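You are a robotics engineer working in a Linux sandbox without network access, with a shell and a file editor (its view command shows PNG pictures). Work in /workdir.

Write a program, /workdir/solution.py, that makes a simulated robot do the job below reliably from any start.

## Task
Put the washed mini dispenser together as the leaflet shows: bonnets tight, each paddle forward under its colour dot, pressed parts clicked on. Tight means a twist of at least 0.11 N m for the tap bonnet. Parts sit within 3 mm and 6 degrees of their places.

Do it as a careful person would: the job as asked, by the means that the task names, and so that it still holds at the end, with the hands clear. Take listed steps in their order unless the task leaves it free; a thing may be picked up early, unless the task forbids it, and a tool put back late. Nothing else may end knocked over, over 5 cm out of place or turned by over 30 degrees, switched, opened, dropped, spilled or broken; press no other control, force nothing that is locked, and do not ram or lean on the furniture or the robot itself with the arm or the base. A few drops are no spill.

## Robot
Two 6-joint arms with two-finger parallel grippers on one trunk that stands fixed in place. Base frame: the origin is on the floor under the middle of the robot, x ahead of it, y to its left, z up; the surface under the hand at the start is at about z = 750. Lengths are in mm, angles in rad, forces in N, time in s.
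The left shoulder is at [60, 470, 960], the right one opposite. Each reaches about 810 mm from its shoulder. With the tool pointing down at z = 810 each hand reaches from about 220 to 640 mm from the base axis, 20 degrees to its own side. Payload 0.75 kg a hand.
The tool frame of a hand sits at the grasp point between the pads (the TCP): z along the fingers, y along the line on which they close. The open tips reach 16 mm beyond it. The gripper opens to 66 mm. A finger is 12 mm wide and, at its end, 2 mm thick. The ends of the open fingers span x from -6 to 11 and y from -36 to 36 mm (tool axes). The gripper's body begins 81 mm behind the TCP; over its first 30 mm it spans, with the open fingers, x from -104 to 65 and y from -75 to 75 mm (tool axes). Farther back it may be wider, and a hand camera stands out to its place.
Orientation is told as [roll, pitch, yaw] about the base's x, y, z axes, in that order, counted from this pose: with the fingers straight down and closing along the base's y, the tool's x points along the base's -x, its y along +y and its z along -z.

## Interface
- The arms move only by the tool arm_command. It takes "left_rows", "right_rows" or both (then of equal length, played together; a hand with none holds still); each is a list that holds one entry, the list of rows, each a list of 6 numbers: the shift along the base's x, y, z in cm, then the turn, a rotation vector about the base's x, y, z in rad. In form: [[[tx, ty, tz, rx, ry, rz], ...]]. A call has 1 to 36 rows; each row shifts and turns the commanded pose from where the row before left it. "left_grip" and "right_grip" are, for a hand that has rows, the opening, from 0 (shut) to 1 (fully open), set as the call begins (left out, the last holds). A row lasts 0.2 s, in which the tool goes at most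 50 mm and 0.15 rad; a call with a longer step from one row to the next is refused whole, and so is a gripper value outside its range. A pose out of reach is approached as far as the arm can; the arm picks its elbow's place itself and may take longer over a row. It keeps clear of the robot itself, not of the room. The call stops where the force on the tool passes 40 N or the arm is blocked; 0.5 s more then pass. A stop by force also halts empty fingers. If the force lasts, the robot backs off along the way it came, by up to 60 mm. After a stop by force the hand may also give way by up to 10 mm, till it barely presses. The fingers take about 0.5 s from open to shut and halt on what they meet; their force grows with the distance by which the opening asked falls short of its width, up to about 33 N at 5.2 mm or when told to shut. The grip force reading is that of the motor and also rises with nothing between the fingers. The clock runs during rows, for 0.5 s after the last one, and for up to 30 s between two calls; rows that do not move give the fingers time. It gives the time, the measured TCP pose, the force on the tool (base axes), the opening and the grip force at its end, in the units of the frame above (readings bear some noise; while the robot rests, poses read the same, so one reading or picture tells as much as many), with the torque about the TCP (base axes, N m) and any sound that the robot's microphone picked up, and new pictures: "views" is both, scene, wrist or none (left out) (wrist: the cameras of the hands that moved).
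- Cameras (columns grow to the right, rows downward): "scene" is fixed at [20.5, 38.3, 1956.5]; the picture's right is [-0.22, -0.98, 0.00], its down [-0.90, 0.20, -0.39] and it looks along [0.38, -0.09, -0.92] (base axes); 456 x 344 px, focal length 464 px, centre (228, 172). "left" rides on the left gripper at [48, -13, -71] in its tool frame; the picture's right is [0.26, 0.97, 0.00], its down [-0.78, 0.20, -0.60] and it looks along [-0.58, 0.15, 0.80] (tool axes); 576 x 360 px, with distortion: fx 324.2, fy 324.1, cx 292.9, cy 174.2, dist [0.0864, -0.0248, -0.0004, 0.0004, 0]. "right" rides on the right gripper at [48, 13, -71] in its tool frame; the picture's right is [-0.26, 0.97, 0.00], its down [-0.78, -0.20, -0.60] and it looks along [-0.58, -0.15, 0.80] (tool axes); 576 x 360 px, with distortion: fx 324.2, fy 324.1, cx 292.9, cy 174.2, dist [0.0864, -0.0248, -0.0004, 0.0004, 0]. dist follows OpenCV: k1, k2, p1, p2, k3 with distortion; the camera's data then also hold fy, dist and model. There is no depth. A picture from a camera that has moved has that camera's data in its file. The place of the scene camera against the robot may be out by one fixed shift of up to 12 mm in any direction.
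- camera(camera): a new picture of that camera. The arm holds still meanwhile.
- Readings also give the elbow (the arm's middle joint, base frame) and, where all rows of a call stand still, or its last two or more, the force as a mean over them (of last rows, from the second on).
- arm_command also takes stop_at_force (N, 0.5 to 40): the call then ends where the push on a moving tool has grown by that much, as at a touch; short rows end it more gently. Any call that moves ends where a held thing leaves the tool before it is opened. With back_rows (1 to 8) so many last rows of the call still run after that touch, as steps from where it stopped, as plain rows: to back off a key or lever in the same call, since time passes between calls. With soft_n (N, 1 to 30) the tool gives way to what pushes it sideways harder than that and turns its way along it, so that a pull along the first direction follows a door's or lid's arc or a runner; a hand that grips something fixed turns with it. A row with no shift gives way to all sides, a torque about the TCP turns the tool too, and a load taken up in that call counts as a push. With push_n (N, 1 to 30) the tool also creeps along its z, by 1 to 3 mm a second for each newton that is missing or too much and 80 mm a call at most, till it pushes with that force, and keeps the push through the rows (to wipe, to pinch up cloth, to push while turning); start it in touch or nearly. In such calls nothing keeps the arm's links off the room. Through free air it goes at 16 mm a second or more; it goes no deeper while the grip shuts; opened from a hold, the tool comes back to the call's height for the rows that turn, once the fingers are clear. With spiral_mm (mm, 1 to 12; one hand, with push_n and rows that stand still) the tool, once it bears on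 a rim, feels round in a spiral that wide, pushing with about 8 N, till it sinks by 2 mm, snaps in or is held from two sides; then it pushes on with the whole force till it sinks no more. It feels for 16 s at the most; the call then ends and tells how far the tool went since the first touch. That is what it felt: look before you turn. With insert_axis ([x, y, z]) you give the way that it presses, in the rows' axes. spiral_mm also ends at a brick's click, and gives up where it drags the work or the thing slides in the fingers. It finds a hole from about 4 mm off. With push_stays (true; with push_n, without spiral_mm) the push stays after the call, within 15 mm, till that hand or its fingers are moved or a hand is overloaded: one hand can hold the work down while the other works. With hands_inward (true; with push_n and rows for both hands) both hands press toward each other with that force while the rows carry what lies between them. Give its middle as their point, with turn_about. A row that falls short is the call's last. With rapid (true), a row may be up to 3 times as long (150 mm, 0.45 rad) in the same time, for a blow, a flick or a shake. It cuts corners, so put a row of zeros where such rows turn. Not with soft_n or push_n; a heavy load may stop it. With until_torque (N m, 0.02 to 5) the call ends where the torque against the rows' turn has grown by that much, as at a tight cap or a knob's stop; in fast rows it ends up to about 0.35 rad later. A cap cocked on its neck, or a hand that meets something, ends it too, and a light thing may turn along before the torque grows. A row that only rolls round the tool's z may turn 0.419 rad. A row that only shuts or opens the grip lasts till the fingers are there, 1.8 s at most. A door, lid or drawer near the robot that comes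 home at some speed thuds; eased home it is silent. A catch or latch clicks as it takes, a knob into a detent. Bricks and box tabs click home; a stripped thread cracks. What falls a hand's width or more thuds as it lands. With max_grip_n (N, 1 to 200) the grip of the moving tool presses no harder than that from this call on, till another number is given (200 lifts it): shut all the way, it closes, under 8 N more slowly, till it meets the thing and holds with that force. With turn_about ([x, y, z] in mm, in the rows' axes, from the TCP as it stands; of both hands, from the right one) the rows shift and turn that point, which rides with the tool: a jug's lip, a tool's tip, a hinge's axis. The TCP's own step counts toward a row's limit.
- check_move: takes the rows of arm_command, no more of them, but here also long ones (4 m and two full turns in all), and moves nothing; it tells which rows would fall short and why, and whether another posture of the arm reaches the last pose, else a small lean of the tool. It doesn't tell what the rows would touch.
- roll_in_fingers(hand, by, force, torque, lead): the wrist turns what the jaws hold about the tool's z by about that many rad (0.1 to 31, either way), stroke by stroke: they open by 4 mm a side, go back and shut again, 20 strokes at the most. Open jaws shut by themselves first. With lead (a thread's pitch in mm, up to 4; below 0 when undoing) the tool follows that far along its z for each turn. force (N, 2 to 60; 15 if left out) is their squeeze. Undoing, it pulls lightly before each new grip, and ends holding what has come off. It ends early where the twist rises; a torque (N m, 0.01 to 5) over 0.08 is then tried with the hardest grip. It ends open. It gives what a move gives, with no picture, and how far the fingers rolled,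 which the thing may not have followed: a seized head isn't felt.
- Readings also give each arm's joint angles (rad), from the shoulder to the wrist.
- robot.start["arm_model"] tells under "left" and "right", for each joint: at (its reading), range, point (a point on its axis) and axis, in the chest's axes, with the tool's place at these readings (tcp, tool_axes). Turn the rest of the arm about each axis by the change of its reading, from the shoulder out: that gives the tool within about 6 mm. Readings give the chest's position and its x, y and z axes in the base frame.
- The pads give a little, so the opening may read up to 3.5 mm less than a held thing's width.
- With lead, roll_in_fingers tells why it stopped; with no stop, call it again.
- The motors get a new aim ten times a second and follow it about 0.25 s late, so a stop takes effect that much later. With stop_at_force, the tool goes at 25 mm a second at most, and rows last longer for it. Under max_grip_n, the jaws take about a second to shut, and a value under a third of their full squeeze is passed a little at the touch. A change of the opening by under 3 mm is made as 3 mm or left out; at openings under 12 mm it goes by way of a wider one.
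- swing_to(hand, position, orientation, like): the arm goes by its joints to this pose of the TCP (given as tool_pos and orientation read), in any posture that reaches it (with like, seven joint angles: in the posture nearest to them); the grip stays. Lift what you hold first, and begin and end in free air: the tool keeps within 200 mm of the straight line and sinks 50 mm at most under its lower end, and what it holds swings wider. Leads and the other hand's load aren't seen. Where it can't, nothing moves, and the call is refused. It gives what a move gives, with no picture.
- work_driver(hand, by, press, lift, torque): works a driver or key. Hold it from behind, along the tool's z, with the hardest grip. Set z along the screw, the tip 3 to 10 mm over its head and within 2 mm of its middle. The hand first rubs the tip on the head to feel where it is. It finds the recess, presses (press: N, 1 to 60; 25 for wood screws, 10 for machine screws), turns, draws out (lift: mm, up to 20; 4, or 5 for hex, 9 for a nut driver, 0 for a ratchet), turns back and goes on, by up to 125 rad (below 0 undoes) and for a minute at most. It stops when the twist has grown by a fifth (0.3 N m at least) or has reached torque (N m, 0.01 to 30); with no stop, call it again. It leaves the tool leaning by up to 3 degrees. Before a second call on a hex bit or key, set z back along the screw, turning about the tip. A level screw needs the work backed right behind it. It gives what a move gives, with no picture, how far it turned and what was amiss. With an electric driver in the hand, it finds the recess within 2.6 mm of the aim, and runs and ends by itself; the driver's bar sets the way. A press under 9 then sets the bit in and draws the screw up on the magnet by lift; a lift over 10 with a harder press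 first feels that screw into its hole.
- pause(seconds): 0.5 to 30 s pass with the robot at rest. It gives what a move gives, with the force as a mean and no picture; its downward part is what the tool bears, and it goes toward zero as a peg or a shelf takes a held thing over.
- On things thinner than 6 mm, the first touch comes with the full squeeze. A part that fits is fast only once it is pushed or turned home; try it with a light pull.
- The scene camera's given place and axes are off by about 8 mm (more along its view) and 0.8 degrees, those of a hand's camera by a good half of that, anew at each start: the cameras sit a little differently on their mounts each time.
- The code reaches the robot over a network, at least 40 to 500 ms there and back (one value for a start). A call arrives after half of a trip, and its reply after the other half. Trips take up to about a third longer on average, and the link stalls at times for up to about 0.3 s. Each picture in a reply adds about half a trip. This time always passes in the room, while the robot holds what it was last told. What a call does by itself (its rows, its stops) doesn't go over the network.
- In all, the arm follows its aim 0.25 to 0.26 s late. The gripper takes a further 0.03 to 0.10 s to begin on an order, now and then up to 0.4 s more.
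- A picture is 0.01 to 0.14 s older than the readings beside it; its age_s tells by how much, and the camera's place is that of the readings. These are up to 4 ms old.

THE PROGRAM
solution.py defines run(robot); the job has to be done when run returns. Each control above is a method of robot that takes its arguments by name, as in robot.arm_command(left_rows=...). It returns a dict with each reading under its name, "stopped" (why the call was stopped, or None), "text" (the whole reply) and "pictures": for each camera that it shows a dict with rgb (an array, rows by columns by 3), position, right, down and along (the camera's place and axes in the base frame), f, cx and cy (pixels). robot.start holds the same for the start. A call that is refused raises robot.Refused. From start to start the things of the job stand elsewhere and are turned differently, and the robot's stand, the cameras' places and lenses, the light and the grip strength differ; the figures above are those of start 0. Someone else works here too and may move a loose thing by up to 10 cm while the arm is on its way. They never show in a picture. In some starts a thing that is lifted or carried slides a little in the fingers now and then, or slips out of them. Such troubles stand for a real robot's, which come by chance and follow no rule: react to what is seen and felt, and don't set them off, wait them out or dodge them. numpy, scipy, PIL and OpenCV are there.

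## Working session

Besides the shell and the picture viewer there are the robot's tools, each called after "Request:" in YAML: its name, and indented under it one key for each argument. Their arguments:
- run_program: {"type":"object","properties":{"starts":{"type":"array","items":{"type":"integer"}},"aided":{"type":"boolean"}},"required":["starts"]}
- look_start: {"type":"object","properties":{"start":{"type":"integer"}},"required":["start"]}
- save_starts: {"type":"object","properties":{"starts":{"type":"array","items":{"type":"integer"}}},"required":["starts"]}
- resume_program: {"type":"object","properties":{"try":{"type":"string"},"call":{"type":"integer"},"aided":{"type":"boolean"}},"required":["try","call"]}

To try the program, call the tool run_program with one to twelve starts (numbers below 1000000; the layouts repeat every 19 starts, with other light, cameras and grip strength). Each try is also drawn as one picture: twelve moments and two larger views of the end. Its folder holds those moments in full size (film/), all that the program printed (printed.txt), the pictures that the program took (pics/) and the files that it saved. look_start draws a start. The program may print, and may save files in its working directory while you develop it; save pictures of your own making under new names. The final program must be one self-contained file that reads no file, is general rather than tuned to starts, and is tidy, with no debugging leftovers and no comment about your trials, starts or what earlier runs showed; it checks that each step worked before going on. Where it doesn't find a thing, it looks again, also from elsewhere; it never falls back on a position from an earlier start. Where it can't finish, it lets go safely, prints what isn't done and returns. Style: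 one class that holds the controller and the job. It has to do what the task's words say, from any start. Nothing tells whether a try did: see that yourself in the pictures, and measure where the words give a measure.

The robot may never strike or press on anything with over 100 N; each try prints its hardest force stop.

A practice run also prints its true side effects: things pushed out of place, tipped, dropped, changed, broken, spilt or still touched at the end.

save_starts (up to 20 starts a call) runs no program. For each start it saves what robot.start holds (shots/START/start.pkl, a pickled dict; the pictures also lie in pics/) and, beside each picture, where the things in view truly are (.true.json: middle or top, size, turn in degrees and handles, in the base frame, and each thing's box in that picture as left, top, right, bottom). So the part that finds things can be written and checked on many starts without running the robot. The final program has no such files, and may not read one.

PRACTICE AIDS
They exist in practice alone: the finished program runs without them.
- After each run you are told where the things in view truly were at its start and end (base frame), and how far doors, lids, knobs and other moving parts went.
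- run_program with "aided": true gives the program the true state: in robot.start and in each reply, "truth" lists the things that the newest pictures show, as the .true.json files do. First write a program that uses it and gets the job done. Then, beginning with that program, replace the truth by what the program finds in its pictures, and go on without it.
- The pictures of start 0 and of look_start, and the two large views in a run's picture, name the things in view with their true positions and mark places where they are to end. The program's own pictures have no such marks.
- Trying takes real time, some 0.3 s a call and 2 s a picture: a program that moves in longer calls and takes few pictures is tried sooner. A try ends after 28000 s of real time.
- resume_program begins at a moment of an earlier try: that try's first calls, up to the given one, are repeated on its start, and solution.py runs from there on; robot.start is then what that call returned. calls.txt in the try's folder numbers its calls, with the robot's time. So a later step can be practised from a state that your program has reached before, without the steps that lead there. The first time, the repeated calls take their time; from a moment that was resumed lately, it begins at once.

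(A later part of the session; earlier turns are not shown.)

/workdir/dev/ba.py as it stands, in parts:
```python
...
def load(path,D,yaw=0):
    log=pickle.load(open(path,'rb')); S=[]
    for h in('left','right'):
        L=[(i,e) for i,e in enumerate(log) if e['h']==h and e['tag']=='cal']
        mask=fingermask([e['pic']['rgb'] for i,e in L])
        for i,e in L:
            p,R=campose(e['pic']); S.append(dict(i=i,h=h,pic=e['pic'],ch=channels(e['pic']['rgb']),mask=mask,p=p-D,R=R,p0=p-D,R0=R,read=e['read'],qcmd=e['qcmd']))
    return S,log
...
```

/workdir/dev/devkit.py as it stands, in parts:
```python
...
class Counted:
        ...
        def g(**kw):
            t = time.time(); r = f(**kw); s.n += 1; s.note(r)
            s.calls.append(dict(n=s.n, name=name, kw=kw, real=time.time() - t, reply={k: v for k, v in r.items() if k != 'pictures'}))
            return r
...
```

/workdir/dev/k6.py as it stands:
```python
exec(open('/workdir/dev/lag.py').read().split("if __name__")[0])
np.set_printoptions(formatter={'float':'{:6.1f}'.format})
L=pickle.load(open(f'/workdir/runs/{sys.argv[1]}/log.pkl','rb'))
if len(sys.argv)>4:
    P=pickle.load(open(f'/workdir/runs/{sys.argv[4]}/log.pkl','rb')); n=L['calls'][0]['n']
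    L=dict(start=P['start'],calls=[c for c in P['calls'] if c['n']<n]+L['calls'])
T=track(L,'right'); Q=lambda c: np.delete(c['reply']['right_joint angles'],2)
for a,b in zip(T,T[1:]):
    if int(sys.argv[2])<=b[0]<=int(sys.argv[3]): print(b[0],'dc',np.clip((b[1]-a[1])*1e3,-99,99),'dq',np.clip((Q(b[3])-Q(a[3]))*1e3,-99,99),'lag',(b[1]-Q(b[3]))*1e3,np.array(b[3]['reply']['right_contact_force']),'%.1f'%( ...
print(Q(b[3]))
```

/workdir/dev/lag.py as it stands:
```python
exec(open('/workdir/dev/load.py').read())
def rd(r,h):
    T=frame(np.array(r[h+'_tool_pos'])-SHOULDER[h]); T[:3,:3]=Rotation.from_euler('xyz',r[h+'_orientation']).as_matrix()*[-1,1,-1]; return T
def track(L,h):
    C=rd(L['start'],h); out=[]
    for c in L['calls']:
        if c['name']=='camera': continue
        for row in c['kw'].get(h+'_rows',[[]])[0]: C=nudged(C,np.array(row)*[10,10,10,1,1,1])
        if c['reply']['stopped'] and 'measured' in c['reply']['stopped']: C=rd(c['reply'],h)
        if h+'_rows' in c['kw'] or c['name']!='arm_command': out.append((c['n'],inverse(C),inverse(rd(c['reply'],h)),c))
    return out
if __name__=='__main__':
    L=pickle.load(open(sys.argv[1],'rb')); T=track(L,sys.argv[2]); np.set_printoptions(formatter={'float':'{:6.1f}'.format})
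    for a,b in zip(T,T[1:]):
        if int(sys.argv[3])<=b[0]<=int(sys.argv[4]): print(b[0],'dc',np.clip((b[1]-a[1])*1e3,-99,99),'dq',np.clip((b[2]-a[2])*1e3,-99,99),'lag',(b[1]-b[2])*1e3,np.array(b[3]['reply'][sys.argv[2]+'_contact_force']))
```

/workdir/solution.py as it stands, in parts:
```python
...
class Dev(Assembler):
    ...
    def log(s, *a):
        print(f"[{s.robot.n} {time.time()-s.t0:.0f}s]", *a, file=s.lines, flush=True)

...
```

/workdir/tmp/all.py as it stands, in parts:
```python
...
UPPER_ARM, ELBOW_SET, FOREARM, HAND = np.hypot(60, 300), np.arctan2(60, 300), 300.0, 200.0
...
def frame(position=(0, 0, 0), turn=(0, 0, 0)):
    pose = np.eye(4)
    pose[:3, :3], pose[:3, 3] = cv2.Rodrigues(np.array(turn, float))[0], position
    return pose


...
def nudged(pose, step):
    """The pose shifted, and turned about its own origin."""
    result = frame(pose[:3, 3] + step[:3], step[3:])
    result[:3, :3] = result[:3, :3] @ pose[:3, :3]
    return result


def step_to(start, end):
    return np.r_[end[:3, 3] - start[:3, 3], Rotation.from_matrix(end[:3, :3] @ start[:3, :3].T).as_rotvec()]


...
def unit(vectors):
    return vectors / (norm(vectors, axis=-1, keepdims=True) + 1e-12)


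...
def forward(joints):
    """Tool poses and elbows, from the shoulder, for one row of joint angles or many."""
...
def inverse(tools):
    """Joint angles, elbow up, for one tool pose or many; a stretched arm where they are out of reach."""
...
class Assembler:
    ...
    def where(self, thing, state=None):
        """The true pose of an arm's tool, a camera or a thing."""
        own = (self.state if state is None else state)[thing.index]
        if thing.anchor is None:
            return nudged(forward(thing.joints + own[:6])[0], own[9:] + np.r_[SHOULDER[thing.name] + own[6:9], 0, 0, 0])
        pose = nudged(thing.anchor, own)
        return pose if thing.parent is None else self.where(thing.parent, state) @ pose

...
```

```bash
cd /workdir; sed -n '/^def experiment/,$p' runs/010_start0/solution.py; python3 dev/k6.py 010_start0 0 200 | cut -c1-200 | head -90; python3 - <<'E'
import pickle
L=pickle.load(open('/workdir/runs/010_start0/log.pkl','rb'))
for c in L['calls']:
    if c['reply']['stopped']: print(c['n'],c['reply']['stopped'])
print(L['calls'][-3]['reply']['text'])
E
```

```text
def experiment(j):
    R = j.right; D = j.where(j.dispenser)
    goal = frame(carried(D, (-140, -48, 240))) @ tool_axes(0.3, 0.25)
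    j.travel(R, j.joints_for(R, goal))
    Z = [[0]*6]
    for ax, st in ((4, .002), (3, .002), (0, 0.5), (1, .5), (2, .5)):
        e = np.eye(6)[ax]
        j.send(R, [-e*st*20] + Z); j.send(R, [e*st*20*1.] + Z*2)
        for k in range(12): j.send(R, [e*st] + Z)
    for k in range(4): j.send(R, Z*5)
    c = R.joints.copy()
    for jn, st in ((4, .002), (3, .002), (0, .001)):
        for s in [10]+[1]*10+[-1]*10:
            c2 = c + np.eye(6)[jn]*st*s; j.send(R, [step_to(forward(c)[0], forward(c2)[0])] + Z); c = c2
13 dc [  15.1  -15.1   26.3  -37.8  -34.1   26.4] dq [  11.0  -14.0   24.0  -32.0  -31.0   20.0] lag [  -1.5  -39.0   20.3    1.4  -12.8   -2.1] [   8.2    8.2    2.4] 1.0 2
14 dc [ -15.1   15.1  -26.3   37.8   34.1  -26.4] dq [  -9.0    0.0   -7.0   30.0   28.0  -17.0] lag [  -7.6  -23.9    1.0    9.2   -6.8  -11.5] [  -0.9    0.0   -2.5] 1.1 3
15 dc [  -0.7    0.8   -1.3    1.8    1.7   -1.3] dq [   0.0    0.0   -2.0    0.0    0.0    0.0] lag [  -8.4  -23.1    1.7   11.1   -5.1  -12.7] [  -0.1    0.6   -2.2] 1.0 2
16 dc [  -0.7    0.8   -1.3    1.8    1.7   -1.2] dq [   0.0    0.0    0.0    0.0   -2.0    0.0] lag [  -9.1  -22.3    0.4   12.9   -1.3  -14.0] [   1.6    0.6   -2.1] 1.0 2
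17 dc [  -0.7    0.8   -1.3    1.8    1.7   -1.2] dq [   0.0    0.0    0.0    0.0    0.0    0.0] lag [  -9.9  -21.5   -0.9   14.8    0.4  -15.2] [   0.8    1.3   -2.4] 0.9 2
18 dc [  -0.7    0.8   -1.3    1.8    1.7   -1.2] dq [   0.0    0.0   -2.0    5.0    9.0   -3.0] lag [ -10.6  -20.7   -0.2   11.6   -6.9  -13.4] [  -3.4   -3.1   -4.3] 1.0 2
19 dc [  -0.7    0.8   -1.3    1.8    1.7   -1.2] dq [   0.0    0.0   -1.0    0.0    2.0    0.0] lag [ -11.3  -20.0   -0.6   13.4   -7.1  -14.7] [  -2.9   -3.1   -4.5] 0.9 2
20 dc [  -0.7    0.8   -1.3    1.8    1.7   -1.2] dq [   0.0   -2.0   -2.0    0.0    0.0    0.0] lag [ -12.1  -17.2    0.1   15.2   -5.4  -15.9] [  -2.5   -2.6   -3.6] 1.0 2
21 dc [  -0.7    0.8   -1.3    1.8    1.7   -1.2] dq [   0.0    0.0    0.0    0.0    0.0    0.0] lag [ -12.8  -16.4   -1.2   17.1   -3.7  -17.1] [  -2.5   -2.2   -3.2] 1.0 2
22 dc [  -0.7    0.8   -1.3    1.8    1.7   -1.2] dq [  -2.0    0.0   -5.0    5.0    6.0   -4.0] lag [ -11.6  -15.6    2.5   13.9   -7.9  -14.3] [  -3.9   -3.8   -4.0] 1.0 2
23 dc [  -0.7    0.8   -1.3    1.8    1.7   -1.2] dq [  -2.0    0.0   -2.0    2.0    0.0   -2.0] lag [ -10.3  -14.8    3.2   13.7   -6.2  -13.5] [  -2.8   -2.4   -4.0] 1.0 2
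24 dc [  -0.7    0.8   -1.3    1.8    1.7   -1.2] dq [  -1.0    0.0    0.0    3.0    0.0   -3.0] lag [ -10.1  -14.0    1.8   12.5   -4.4  -11.7] [  -2.1   -2.2   -2.6] 1.0 2
25 dc [  -0.7    0.8   -1.3    1.8    1.7   -1.2] dq [   0.0    0.0   -2.0    0.0    0.0    0.0] lag [ -10.8  -13.2    2.5   14.3   -2.7  -12.9] [  -1.4   -2.8   -2.0] 0.9 2
26 dc [  -0.7    0.8   -1.3    1.8    1.7   -1.2] dq [   0.0    0.0    0.0    0.0    0.0    0.0] lag [ -11.6  -12.4    1.2   16.1   -0.9  -14.1] [  -1.8   -1.0   -2.8] 1.0 2
27 dc [  12.6   19.4  -28.5  -28.0   41.0   13.5] dq [   3.0    4.0  -22.0  -17.0   42.0    3.0] lag [  -2.0    3.0   -5.3    5.0   -1.9   -3.6] [  -6.8   -8.9   -4.3] 0.9 2
28 dc [ -12.6  -19.4   28.5   28.0  -41.0  -13.5] dq [  -7.0    0.0    7.0   24.0  -31.0   -7.0] lag [  -7.6  -16.4   16.2    9.1  -11.9  -10.1] [   3.9    5.4    3.6] 1.2 3
29 dc [  -0.6   -1.0    1.4    1.4   -2.0   -0.7] dq [   0.0    0.0    0.0    0.0    0.0    0.0] lag [  -8.2  -17.4   17.6   10.5  -14.0  -10.9] [   3.7    6.4    2.8] 1.0 2
30 dc [  -0.6   -1.0    1.4    1.4   -2.0   -0.7] dq [   0.0    0.0    1.0    0.0    0.0    0.0] lag [  -8.8  -18.3   18.0   12.0  -16.0  -11.6] [   3.1    4.0    2.4] 0.9 2
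31 dc [  -0.6   -0.9    1.4    1.4   -2.0   -0.7] dq [   0.0    0.0    0.0    0.0    0.0    0.0] lag [  -9.5  -19.3   19.5   13.4  -18.1  -12.3] [   3.2    4.8    1.8] 1.0 2
32 dc [  -0.6   -0.9    1.4    1.5   -2.0   -0.7] dq [  -2.0    0.0    2.0    4.0   -4.0    0.0] lag [  -8.1  -20.2   18.9   10.9  -16.1  -13.1] [   3.9    6.3    3.4] 0.9 2
33 dc [  -0.6   -0.9    1.4    1.5   -2.0   -0.8] dq [   0.0    0.0    0.0    0.0   -1.0    0.0] lag [  -8.8  -21.2   20.3   12.3  -17.2  -13.8] [   4.0    5.0    2.1] 1.0 2
34 dc [  -0.6   -0.9    1.4    1.5   -2.0   -0.8] dq [   0.0    0.0    0.0    0.0    0.0    0.0] lag [  -9.4  -22.1   21.7   13.8  -19.2  -14.6] [   3.3    5.0    2.1] 1.0 2
35 dc [  -0.6   -0.9    1.4    1.5   -2.0   -0.8] dq [  -1.0    0.0    4.0    5.0   -6.0   -3.0] lag [  -9.0  -23.1   19.2   10.2  -15.3  -12.3] [   5.5    6.2    2.9] 0.9 2
36 dc [  -0.6   -0.9    1.4    1.5   -2.0   -0.8] dq [   0.0    0.0    0.0    0.0    0.0    0.0] lag [  -9.7  -24.0   20.6   11.7  -17.3  -13.1] [   4.1    5.2    2.1] 1.0 2
37 dc [  -0.6   -0.9    1.4    1.5   -2.0   -0.8] dq [   0.0    0.0    1.0    0.0    0.0    0.0] lag [ -10.3  -24.9   21.0   13.2  -19.3  -13.9] [   3.5    4.6    2.3] 0.9 2
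38 dc [  -0.6   -0.9    1.4    1.5   -2.0   -0.8] dq [  -4.0    0.0    7.0    5.0  -12.0   -4.0] lag [  -7.0  -25.9   15.4    9.6   -9.4  -10.7] [   6.5    6.6    2.2] 1.0 2
39 dc [  -0.6   -0.9    1.4    1.5   -2.0   -0.8] dq [   0.0   -2.0    2.0    0.0   -1.0    0.0] lag [  -7.6  -24.8   14.8   11.1  -10.4  -11.5] [   5.0    5.5    2.2] 1.0 2
40 dc [  -0.6   -0.9    1.4    1.5   -2.0   -0.8] dq [   0.0    0.0    0.0    0.0    0.0    0.0] lag [  -8.3  -25.7   16.3   12.6  -12.5  -12.2] [   3.6    3.9    0.4] 0.9 2
41 dc [  19.3  -21.2   28.2   -4.6   -5.8   21.0] dq [  16.0  -12.0   28.0   -5.0   -6.0   20.0] lag [  -4.9  -34.9   16.5   13.0  -12.3  -11.3] [   7.6    8.4    1.3] 1.0 2
42 dc [ -19.3   21.2  -28.2    4.6    5.8  -21.0] dq [ -12.0    0.0  -11.0    0.0    2.0  -14.0] lag [ -12.3  -13.7   -0.7   17.6   -8.5  -18.2] [  -4.0   -3.6   -2.8] 1.1 3
43 dc [  -0.9    1.1   -1.4    0.2    0.3   -1.0] dq [   0.0    0.0   -1.0    2.0    0.0    0.0] lag [ -13.2  -12.7   -1.2   15.8   -8.2  -19.3] [  -2.5   -3.6   -3.2] 1.0 2
44 dc [  -0.9    1.1   -1.4    0.2    0.3   -1.0] dq [  -4.0    0.0   -4.0    5.0    0.0   -6.0] lag [ -10.2  -11.6    1.4   11.0   -7.8  -14.3] [  -4.0   -3.7   -2.6] 1.0 2
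45 dc [  -0.9    1.1   -1.4    0.2    0.3   -1.0] dq [   0.0    0.0   -2.0    0.0    0.0    0.0] lag [ -11.1  -10.5    1.9   11.3   -7.5  -15.3] [  -4.1   -3.2   -3.3] 0.9 2
46 dc [  -0.9    1.1   -1.5    0.2    0.3   -1.0] dq [  -2.0    0.0    0.0    0.0    0.0   -1.0] lag [ -10.0   -9.4    0.5   11.5   -7.2  -15.4] [  -4.0   -4.5   -2.4] 1.0 2
47 dc [  -0.9    1.1   -1.5    0.2    0.3   -1.0] dq [   0.0    0.0   -3.0    0.0    0.0    0.0] lag [ -11.0   -8.4    2.0   11.7   -6.9  -16.4] [  -5.6   -5.2   -3.8] 1.0 2
48 dc [  -0.9    1.1   -1.5    0.2    0.3   -1.0] dq [  -1.0    0.0   -2.0    0.0    0.0   -2.0] lag [ -10.9   -7.3    2.6   11.9   -6.6  -15.4] [  -6.8   -6.0   -3.5] 0.9 2
49 dc [  -0.9    1.1   -1.5    0.2    0.3   -1.0] dq [  -2.0    2.0   -1.0    0.0    2.0   -2.0] lag [  -9.9   -8.2    2.1   12.2   -8.3  -14.4] [  -6.0   -6.0   -4.1] 1.0 2
50 dc [  -0.9    1.1   -1.5    0.2    0.3   -1.0] dq [   0.0    0.0    0.0    2.0    0.0    0.0] lag [ -10.8   -7.1    0.6   10.4   -7.9  -15.4] [  -5.6   -5.8   -4.2] 0.9 2
51 dc [  -0.9    1.1   -1.5    0.2    0.3   -1.0] dq [  -2.0    0.0   -2.0    0.0    0.0   -2.0] lag [  -9.7   -6.0    1.2   10.6   -7.6  -14.5] [  -5.0   -5.7   -3.3] 1.0 2
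52 dc [  -0.9    1.1   -1.5    0.2    0.3   -1.0] dq [   0.0    0.0    0.0    0.0    0.0    0.0] lag [ -10.7   -4.9   -0.3   10.8   -7.3  -15.5] [  -5.2   -5.0   -3.1] 1.0 2
53 dc [  -0.9    1.1   -1.5    0.2    0.3   -1.0] dq [  -2.0    0.0   -2.0    0.0    0.0   -1.0] lag [  -9.6   -3.8    0.2   11.0   -6.9  -15.5] [  -4.6   -5.1   -2.0] 0.9 2
54 dc [  -0.9    1.1   -1.5    0.2    0.3   -1.0] dq [   0.0    0.0    0.0    0.0    0.0   -2.0] lag [ -10.6   -2.7   -1.2   11.3   -6.6  -14.5] [  -5.1   -4.5   -1.8] 1.0 2
55 dc [ -16.9  -24.2   32.5    3.7   -9.2  -17.5] dq [ -17.0    0.0   17.0    3.0   -4.0  -16.0] lag [ -10.5  -27.0   14.3   12.0  -11.8  -16.0] [   5.7    7.1    2.1] 0.9 2
56 dc [  16.9   24.2  -32.5   -3.7    9.2   17.5] dq [  12.0    0.0  -10.0    0.0    0.0   11.0] lag [  -5.6   -2.7   -8.2    8.3   -2.6   -9.5] [  -5.4   -6.4   -3.3] 1.2 3
57 dc [   0.8    1.2   -1.7   -0.2    0.5    0.9] dq [   0.0    0.0   -7.0    0.0    4.0    1.0] lag [  -4.7   -1.5   -2.9    8.1   -6.1   -9.6] [  -5.8   -7.1   -4.1] 1.0 2
58 dc [   0.8    1.2   -1.7   -0.2    0.5    0.9] dq [   0.0    0.0    0.0    0.0    0.0    0.0] lag [  -3.9   -0.3   -4.6    7.9   -5.7   -8.8] [  -4.8   -7.4   -3.1] 0.9 2
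59 dc [   0.8    1.2   -1.7   -0.2    0.5    0.8] dq [   0.0    0.0   -5.0    0.0    2.0    0.0] lag [  -3.1    0.9   -1.2    7.7   -7.2   -7.9] [  -6.4   -6.9   -3.0] 1.0 2
60 dc [   0.8    1.2   -1.7   -0.2    0.5    0.8] dq [   2.0    3.0   -4.0    0.0    0.0    0.0] lag [  -4.2   -0.8    1.1    7.6   -6.7   -7.1] [  -6.0   -7.5   -2.5] 0.9 2
61 dc [   0.8    1.2   -1.7   -0.2    0.5    0.8] dq [   2.0    0.0    0.0    0.0    0.0    4.0] lag [  -5.4    0.4   -0.6    7.4   -6.2  -10.2] [  -6.2   -6.8   -3.1] 1.0 2
62 dc [   0.8    1.2   -1.7   -0.2    0.5    0.8] dq [   0.0    0.0   -1.0   -1.0    0.0    0.0] lag [  -4.6    1.6   -1.3    8.2   -5.7   -9.4] [  -6.2   -7.4   -2.8] 1.0 2
63 dc [   0.8    1.2   -1.7   -0.2    0.5    0.8] dq [   1.0    4.0   -4.0    0.0    0.0    0.0] lag [  -4.8   -1.1    1.1    8.0   -5.2   -8.6] [  -6.1   -8.5   -3.4] 0.9 2
64 dc [   0.8    1.2   -1.7   -0.2    0.5    0.8] dq [   0.0    0.0    0.0    0.0    1.0    2.0] lag [  -4.0    0.1   -0.6    7.8   -5.7   -9.7] [  -5.6   -7.3   -2.9] 1.0 2
65 dc [   0.8    1.2   -1.7   -0.2    0.5    0.8] dq [   4.0    1.0   -2.0    0.0    0.0    1.0] lag [  -7.1    0.3   -0.3    7.7   -5.2   -9.9] [  -6.4   -7.8   -3.2] 0.9 2
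66 dc [   0.8    1.2   -1.7   -0.2    0.5    0.8] dq [   0.0    0.0   -1.0    0.0    0.0    2.0] lag [  -6.3    1.6   -1.0    7.5   -4.7  -11.0] [  -6.2   -6.9   -2.6] 1.0 2
67 dc [   0.8    1.2   -1.7   -0.2    0.5    0.8] dq [   0.0    2.0    0.0    0.0    0.0    0.0] lag [  -5.5    0.8   -2.7    7.3   -4.2  -10.2] [  -5.4   -7.8   -2.9] 1.0 2
68 dc [   0.8    1.2   -1.7   -0.2    0.5    0.8] dq [   0.0    0.0   -2.0    0.0    2.0    0.0] lag [  -4.7    2.1   -2.4    7.1   -5.7   -9.4] [  -5.4   -6.9   -2.8] 0.9 2
69 dc [   0.0    5.7   26.0   -0.8  -31.7    2.0] dq [   0.0    5.0   12.0   -2.0  -28.0    4.0] lag [  -4.7    2.8   11.6    8.4   -9.4  -11.4] [   1.6    1.1    4.3] 1.0 2
70 dc [   0.0   -5.7  -26.0    0.8   31.7   -2.0] dq [   0.0    0.0  -10.0    0.0   26.0    0.0] lag [  -4.7   -2.9   -4.4    9.1   -3.7  -13.4] [  -5.4   -6.2   -3.6] 1.1 3
71 dc [   0.0   -0.3   -1.3    0.0    1.6   -0.1] dq [   2.0    2.0   -4.0    0.0    2.0    0.0] lag [  -6.7   -5.2   -1.7    9.2   -4.1  -13.5] [  -5.8   -7.0   -4.1] 1.0 2
72 dc [   0.0   -0.3   -1.3    0.0    1.6   -0.1] dq [   0.0    0.0   -3.0    0.0    2.0    0.0] lag [  -6.7   -5.5   -0.0    9.2   -4.6  -13.6] [  -5.7   -6.8   -4.5] 1.0 2
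73 dc [   0.0   -0.3   -1.3    0.0    1.6   -0.1] dq [   0.0    0.0   -2.0    0.0    2.0    0.0] lag [  -6.7   -5.7    0.6    9.3   -5.0  -13.7] [  -5.5   -6.9   -3.9] 0.9 2
74 dc [   0.0   -0.3   -1.3    0.0    1.6   -0.1] dq [   0.0    0.0    0.0    0.0    3.0    0.0] lag [  -6.7   -6.0   -0.7    9.3   -6.4  -13.8] [  -5.1   -6.2   -3.5] 1.0 2
75 dc [   0.0   -0.2   -1.3    0.0    1.6   -0.1] dq [   0.0    0.0   -2.0    0.0    0.0    0.0] lag [  -6.7   -6.2   -0.1    9.3   -4.8  -13.9] [  -6.1   -7.1   -4.8] 1.0 2
76 dc [   0.0   -0.2   -1.3    0.0    1.6   -0.1] dq [   0.0    0.0   -5.0    0.0    5.0    0.0] lag [  -6.7   -6.5    3.6    9.4   -8.2  -14.0] [  -4.8   -6.5   -2.7] 0.9 2
77 dc [   0.0   -0.2   -1.4    0.0    1.6   -0.1] dq [   0.0    0.0    0.0    0.0    0.0    0.0] lag [  -6.7   -6.7    2.2    9.4   -6.6  -14.1] [  -4.9   -6.0   -3.5] 1.0 2
78 dc [   0.0   -0.2   -1.4    0.0    1.6   -0.1] dq [   0.0    0.0   -2.0    0.0    2.0    0.0] lag [  -6.7   -7.0    2.9    9.4   -7.0  -14.2] [  -4.4   -4.9   -2.7] 0.9 2
79 dc [   0.0   -0.2   -1.4    0.0    1.6   -0.1] dq [   0.0    0.0    0.0    0.0    0.0    0.0] lag [  -6.7   -7.2    1.5    9.5   -5.4  -14.3] [  -3.9   -4.6   -3.3] 1.0 2
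80 dc [   0.0   -0.2   -1.4    0.0    1.6   -0.1] dq [   0.0    0.0   -2.0    0.0    3.0    0.0] lag [  -6.7   -7.4    2.2    9.5   -6.8  -14.4] [  -4.8   -6.5   -4.2] 0.9 2
81 dc [   0.0   -0.2   -1.4    0.0    1.6   -0.1] dq [   0.0    0.0    0.0    0.0    0.0    0.0] lag [  -6.7   -7.7    0.8    9.5   -5.2  -14.5] [  -4.6   -4.5   -4.0] 1.0 2
82 dc [   0.0   -0.2   -1.4    0.0    1.6   -0.1] dq [   0.0    0.0   -7.0    0.0    6.0    0.0] lag [  -6.7   -7.9    6.4    9.6   -9.6  -14.6] [  -5.4   -6.7   -3.7] 1.0 2
83 dc [   0.0    0.0    0.0    0.0    0.0    0.0] dq [   0.0    2.0   -1.0    0.0    1.0    0.0] lag [  -6.7   -9.9    7.4    9.6  -10.6  -14.6] [  -2.9   -2.8   -1.9] 1.5 5
84 dc [   0.0    0.0    0.0    0.0    0.0    0.0] dq [   0.0    0.0    0.0    0.0    0.0    0.0] lag [  -6.7   -9.9    7.4    9.6  -10.6  -14.6] [  -1.9   -2.7   -1.3] 1.6 5
85 dc [   0.0    0.0    0.0    0.0    0.0    0.0] dq [   0.0    0.0   -2.0    0.0    0.0    0.0] lag [  -6.7   -9.9    9.4    9.6  -10.6  -14.6] [  -1.1   -2.4   -1.3] 1.5 5
86 dc [   0.0    0.0    0.0    0.0    0.0    0.0] dq [   0.0    0.0    0.0    0.0    0.0    0.0] lag [  -6.7   -9.9    9.4    9.6  -10.6  -14.6] [  -1.4   -2.4   -0.5] 1.6 5
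87 dc [   0.0   -0.0   -0.1   -0.2   20.1    0.2] dq [   0.0    0.0    0.0    0.0   16.0    0.0] lag [  -6.7   -9.9    9.4    9.4   -6.5  -14.4] [  -2.2   -2.4   -2.0] 0.9 2
88 dc [   0.0   -0.0   -0.0   -0.0    2.0    0.0] dq [   0.0    0.0    0.0    0.0    0.0    0.0] lag [  -6.7   -9.9    9.4    9.3   -4.5  -14.3] [   0.5    1.2    1.4] 1.0 2
89 dc [   0.0   -0.0   -0.0   -0.0    2.0    0.0] dq [   0.0    0.0    0.0    0.0    0.0    0.0] lag [  -6.7   -9.9    9.3    9.3   -2.5  -14.3] [   0.7    2.3    1.8] 1.0 2
90 dc [   0.0   -0.0   -0.0   -0.0    2.0    0.0] dq [   0.0    0.0    0.0    0.0    5.0    0.0] lag [  -6.7   -9.9    9.3    9.3   -5.5  -14.3] [  -0.7   -2.1   -1.4] 0.9 2
91 dc [   0.0   -0.0   -0.0   -0.0    2.0    0.0] dq [   0.0    0.0    0.0    0.0    0.0    0.0] lag [  -6.7  -10.0    9.3    9.3   -3.5  -14.3] [   1.4    0.6    0.7] 1.0 2
92 dc [   0.0   -0.0   -0.0   -0.0    2.0    0.0] dq [   1.0    0.0    2.0    0.0    0.0    0.0] lag [  -7.7  -10.0    7.3    9.3   -1.5  -14.2] [   3.5    2.2    2.0] 1.0 2
93 dc [   0.0   -0.0   -0.0   -0.0    2.0    0.0] dq [   0.0    0.0    0.0   -2.0    2.0    0.0] lag [  -7.7  -10.0    7.3   11.2   -1.4  -14.2] [   1.4    0.7    0.6] 0.9 2
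94 dc [   0.0   -0.0   -0.0   -0.0    2.0    0.0] dq [   0.0    0.0    0.0    0.0    0.0    0.0] lag [  -7.7  -10.0    7.3   11.2    0.6  -14.2] [   1.2    0.8    0.0] 1.0 2
95 dc [   0.0   -0.0   -0.0   -0.0    2.0    0.0] dq [   0.0    0.0    0.0    0.0    2.0    0.0] lag [  -7.7  -10.0    7.3   11.2    0.6  -14.2] [   0.7    0.0    1.0] 1.0 2
96 dc [   0.0   -0.0   -0.0   -0.0    2.0    0.0] dq [   0.0    0.0    0.0    0.0    5.0    0.0] lag [  -7.7  -10.0    7.3   11.2   -2.4  -14.2] [   0.6    0.4   -0.5] 0.9 2
97 dc [   0.0   -0.0   -0.0   -0.0    2.0    0.0] dq [   0.0    0.0    0.0    0.0    0.0    0.0] lag [  -7.7  -10.0    7.3   11.2   -0.4  -14.1] [   2.3    1.7    1.9] 1.0 2
98 dc [  -0.0    0.0    0.0    0.0   -2.0   -0.0] dq [   0.0    0.0    1.0   -2.0    0.0    0.0] lag [  -7.7  -10.0    6.3   13.2   -2.4  -14.2] [   1.3    1.1    0.7] 0.9 2
99 dc [  -0.0    0.0    0.0    0.0   -2.0   -0.0] dq [   0.0    0.0    0.0    0.0    0.0    1.0] lag [  -7.7  -10.0    6.3   13.2   -4.4  -15.2] [  -0.7   -0.4   -0.5] 1.0 2
100 dc [  -0.0    0.0    0.0    0.0   -2.0   -0.0] dq [   0.0    0.0    0.0    0.0    0.0    0.0] lag [  -7.7  -10.0    6.3   13.2   -6.4  -15.2] [  -0.4   -0.8    0.4] 0.9 2
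101 dc [  -0.0    0.0    0.0    0.0   -2.0   -0.0] dq [   0.0    0.0   -1.0    0.0    0.0    0.0] lag [  -7.7  -10.0    7.3   13.2   -8.4  -15.2] [  -0.4   -1.1   -0.3] 1.0 2
102 dc [  -0.0    0.0    0.0    0.0   -2.0   -0.0] dq [   0.0    0.0    0.0    0.0    0.0    0.0] lag [  -7.7  -10.0    7.3   13.3  -10.5  -15.2] [  -3.0   -4.4   -3.2] 1.0 2
t: 163.8
left_tool_pos: [296.6, 452.5, 1098.2]
left_orientation: [-0.017, -0.211, -0.002]
left_contact_force: [-0.4, -0.1, 0.4]
left_torque: [0.03, 0.02, -0.02]
left_gripper_width: 66.0
left_grip_force: 0.1
left_joint angles: [0.072, -0.532, 0.0, 1.953, 0.002, 1.511, 0.068]
left_elbow: [-41.0, 477.0, 1249.0]
right_tool_pos: [352.8, -135.3, 1007.0]
right_orientation: [0.068, -0.18, 0.259]
right_contact_force: [1.0, 1.3, 0.7]
right_torque: [0.02, -0.1, -0.03]
right_gripper_width: 66.0
right_grip_force: 0.0
right_joint angles: [0.873, 0.175, 0.0, 1.538, -0.049, 1.244, 0.62]
right_elbow: [131.0, -385.2, 1245.1]
right joints allow a turn about the tool's z of: [2.443, -3.665]
chest position: [0.1, -0.0, 960.1]
chest axes: [[1.0, 0.0, 0.0], [0.0, 1.0, 0.0], [0.0, 0.0, 1.0]]
```

```bash
cd /workdir; cat > dev/k7.py <<'E'
exec(open('/workdir/dev/lag.py').read().split("if __name__")[0])
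from scipy.optimize import least_squares
def data(run,h='right'):
    L=pickle.load(open(f'/workdir/runs/{run}/log.pkl','rb'))
    C0=rd(L['start'],h); C=C0.copy(); out=[]; prev=np.delete(L['start'][h+'_joint angles'],2)
    for c in L['calls']:
        if c['name']!='arm_command' or h+'_rows' not in c['kw']: continue
        path=[C]
        for row in c['kw'][h+'_rows'][0]: C=nudged(C,np.array(row)*[10,10,10,1,1,1]); path.append(C)
        if c['reply']['stopped']: break
        qs=inverse(np.array(path)); q=np.delete(c['reply'][h+'_joint angles'],2)
        tr=np.zeros(6)
        for j in range(6):
            d=qs[-1,j]-qs[::-1,j]; k=np.nonzero(np.abs(d)>0.045)[0]
            if len(k) and (np.abs(q-prev)[j]>0.01): tr[j]=np.sign(d[k[0]])
        out.append((c['n'],C,q,tr)); prev=q
    return L,C0,out
def grav(q):
    T,e=forward(q); w=T[:3,3]-HAND*T[:3,2]; u=unit(np.r_[e[:2]*0+[np.cos(q[0]),np.sin(q[0])],0])
    return np.array([w@u/500, (w-e)@u/300, T[:3,2]@u])
for run in ['005_start0','005_start11','008_start0','012_start0']:
  for h in ('right','left'):
    L,C0,D=data(run,h)
    if len(D)<10: continue
    print(run,h,len(D),'start ori',L['start'][h+'_orientation'])
    def res(x,full=False):
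        R=[]
        for n,C,q,tr in D:
            Ct=frame(x[:3])@C@frame(turn=x[3:6]); g=grav(q)
            r=(inverse(Ct)-q-np.array([0,x[6]*g[0],x[7]*g[1],0,x[8]*g[2],0])-tr*x[9:15])*1e3
            R.append(np.where((tr!=0)&(q[2]>0.7),r,np.nan))
        R=np.array(R)
        return R if full else np.r_[np.nan_to_num(R).ravel(),x[:3]*.1]
    s=least_squares(res,np.zeros(15),loss='soft_l1',f_scale=3)
    x=s.x; print('  c',x[:3],x[3:6]*1e3,'grav',x[6:9]*1e3,'play',x[9:]*1e3,'rms',np.sqrt(np.nanmean(res(x,True)**2,0)))
    T=C0@frame(turn=x[3:6]); print('  cmd ori',Rotation.from_matrix(T[:3,:3]*[-1,1,-1]).as_euler('xyz')*1e3)
E
python3 dev/k7.py
```

```text
Traceback (most recent call last):
  File "/workdir/dev/k7.py", line 23, in <module>
    L,C0,D=data(run,h)
           ~~~~^^^^^^^
  File "/workdir/dev/k7.py", line 5, in data
    C0=rd(L['start'],h); C=C0.copy(); out=[]; prev=np.delete(L['start'][h+'_joint angles'],2)
          ~^^^^^^^^^
TypeError: list indices must be integers or slices, not str
```

```bash
cd /workdir; sed -i "s/\['005_start0','005_start11','008_start0','012_start0'\]/['007_start6','008_start0','012_start0']/" dev/k7.py; python3 dev/k7.py
```

```text
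Traceback (most recent call last):
  File "/workdir/dev/k7.py", line 23, in <module>
    L,C0,D=data(run,h)
           ~~~~^^^^^^^
  File "/workdir/dev/k7.py", line 5, in data
    C0=rd(L['start'],h); C=C0.copy(); out=[]; prev=np.delete(L['start'][h+'_joint angles'],2)
          ~^^^^^^^^^
TypeError: list indices must be integers or slices, not str
```

```bash
cd /workdir; sed -i "s/\['007_start6','008_start0','012_start0'\]/['008_start0','012_start0']/" dev/k7.py; python3 dev/k7.py; python3 - <<'E'
import pickle,glob
for f in sorted(glob.glob('/workdir/shots/*/start.pkl'))[:12]:
    s=pickle.load(open(f,'rb')); print(f, s['left_tool_pos'], s['left_orientation'], s['right_tool_pos'], s['right_orientation'])
E
```

```text
008_start0 right 88 start ori [-0.005, 0.007, 0.0]
  c [-2.64 -1.08  4.1 ] [-10.14  -9.56  -1.34] grav [-28.23  -2.53  -8.78] play [ 2.69 17.57  7.79  2.16  3.49  2.65] rms [2.49 4.53 5.04 3.42 3.83 4.84]
  cmd ori [ 5.14 -2.56  1.34]
008_start0 left 19 start ori [0.012, 0.005, -0.002]
  c [-124.54  133.14 -106.06] [ 235.27  796.39 -572.65] grav [298.74 330.84 640.46] play [557.22  39.85 -97.69 155.22 188.07 969.94] rms [1407.87  251.3   188.75  361.78  225.79  803.5 ]
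  cmd ori [ 36.03 815.22 626.38]
012_start0 right 52 start ori [-0.005, 0.007, 0.0]
  c [-1.48 -1.3   3.5 ] [-7.37 -7.32 -0.84] grav [-23.95  -2.7   17.34] play [ 3.2  17.74  8.6   0.42  4.13  2.06] rms [2.14 2.86 4.21 2.89 2.34 3.04]
  cmd ori [ 2.37 -0.32  0.85]
/workdir/shots/0/start.pkl [289.2, 21.7, 1058.5] [0.012, 0.005, -0.002] [309.0, -282.7, 1172.7] [-0.005, 0.007, 0.0]
/workdir/shots/1/start.pkl [395.5, 469.4, 1036.4] [0.002, 0.011, 0.002] [308.9, -335.6, 1150.1] [-0.002, 0.007, 0.002]
/workdir/shots/10/start.pkl [280.0, 74.7, 1059.3] [0.011, 0.007, -0.002] [311.3, -169.3, 1060.6] [-0.009, 0.005, 0.002]
/workdir/shots/11/start.pkl [396.8, 469.7, 1131.4] [0.002, 0.01, 0.0] [310.1, -355.3, 1136.2] [-0.002, 0.007, 0.0]
/workdir/shots/12/start.pkl [280.7, 73.6, 1058.9] [0.011, 0.009, -0.002] [302.0, -185.4, 1084.1] [-0.009, 0.007, 0.0]
/workdir/shots/13/start.pkl [396.8, 470.4, 1099.0] [0.0, 0.007, -0.003] [323.5, -413.0, 1102.6] [-0.004, 0.005, 0.002]
/workdir/shots/14/start.pkl [284.8, 54.5, 1059.0] [0.012, 0.007, -0.004] [269.1, -231.2, 1162.2] [-0.009, 0.003, 0.0]
/workdir/shots/15/start.pkl [395.8, 469.9, 1036.7] [-0.002, 0.009, -0.002] [267.5, -409.4, 1182.5] [-0.003, 0.005, 0.0]
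/workdir/shots/16/start.pkl [287.7, 39.1, 1088.0] [0.012, 0.007, 0.0] [410.8, -297.2, 1061.0] [-0.002, 0.009, 0.0]
/workdir/shots/17/start.pkl [284.5, 58.1, 1059.4] [0.012, 0.004, -0.002] [315.8, -159.7, 1060.7] [-0.007, 0.007, 0.002]
/workdir/shots/18/start.pkl [289.7, 26.6, 1058.4] [0.014, 0.007, 0.0] [318.4, -312.9, 1149.4] [-0.003, 0.007, 0.0]
/workdir/shots/2/start.pkl [286.9, 42.9, 1059.2] [0.01, 0.007, -0.002] [380.4, -244.3, 1060.1] [-0.007, 0.01, 0.0]
```

```bash
cd /workdir; cat > dev/k8.py <<'E'
exec(open('/workdir/dev/lag.py').read().split("if __name__")[0])
L=pickle.load(open(f'/workdir/runs/012_start0/log.pkl','rb'))
R=[];R2=[]
Q=2*np.pi/4096
for c in L['calls']:
    r=c['reply']
    if 'right_joint angles' not in r: print(c['n'],c['name'],list(r)); continue
    q=np.delete(r['right_joint angles'],2)
    R.append(step_to(forward(q)[0],rd(r,'right'))*[1,1,1,1e3,1e3,1e3])
    q2=np.round(q/Q)*Q
    R2.append(np.r_[step_to(forward(q2)[0],rd(r,'right'))*[1,1,1,1e3,1e3,1e3],(q2-q)*1e3])
R=np.array(R);R2=np.array(R2);print(R.mean(0),R.std(0));print(R2.mean(0),R2.std(0)); print(R2[-12:])
E
python3 dev/k8.py | tail -18
```

```text
57 camera ['stopped', 'text', 'taken', 'truth']
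59 camera ['stopped', 'text', 'taken', 'truth']
69 camera ['stopped', 'text', 'taken', 'truth']
74 camera ['stopped', 'text', 'taken', 'truth']
[-0.32 -0.15  0.42  0.45 -0.22 -0.87] [0.24 0.24 0.31 0.72 0.95 1.06]
[-0.34 -0.1   0.46  0.51 -0.35 -0.63 -0.15  0.06  0.03  0.04  0.04  0.11] [0.29 0.31 0.39 0.97 1.12 1.25 0.43 0.47 0.38 0.43 0.4  0.4 ]
[[-0.02 -0.41  0.82  0.19 -2.07 -2.03 -0.63  0.29  0.32  0.44  0.08  0.24]
 [-0.59  0.25  0.83  0.95 -1.8  -0.44 -0.7   0.29  0.32 -0.23 -0.25 -0.43]
 [ 0.18 -0.38  0.54  0.5  -0.93  1.3   0.37  0.29  0.32 -0.1   0.08  0.57]
 [-0.47  0.35  0.53  0.95 -1.79 -1.51 -0.63  0.29  0.32 -0.23  0.75 -0.43]
 [-0.51 -0.17  0.76  0.96  0.66  0.32  0.37 -0.45  0.34 -0.03 -0.67  0.57]
 [-0.5  -0.4   0.72  0.06  0.85 -0.74  0.37 -0.05 -0.25 -0.5  -0.61  0.57]
 [ 0.19 -0.19  0.71  0.63 -1.52 -2.64  0.37  0.42  0.03 -0.5   0.11  0.44]
 [ 0.25 -0.39  0.83  1.71 -1.03 -2.98  0.37  0.42  0.03 -0.5   0.57 -0.03]
 [-0.44  0.33  0.85  1.02 -2.29  1.3  -0.7   0.42  0.03  0.57  0.11 -0.03]
 [-0.64  0.29  0.78  0.86 -0.45 -0.73 -0.23  0.42 -0.37  0.17  0.11 -0.1 ]
 [-0.3  -0.02  0.74  0.79 -1.43  0.37  0.23 -0.65  0.45  0.17 -0.44  0.64]
 [-0.02 -0.14 -0.28  0.04  0.23 -0.22  0.23 -0.18 -0.16  0.64  0.7   0.64]]
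```

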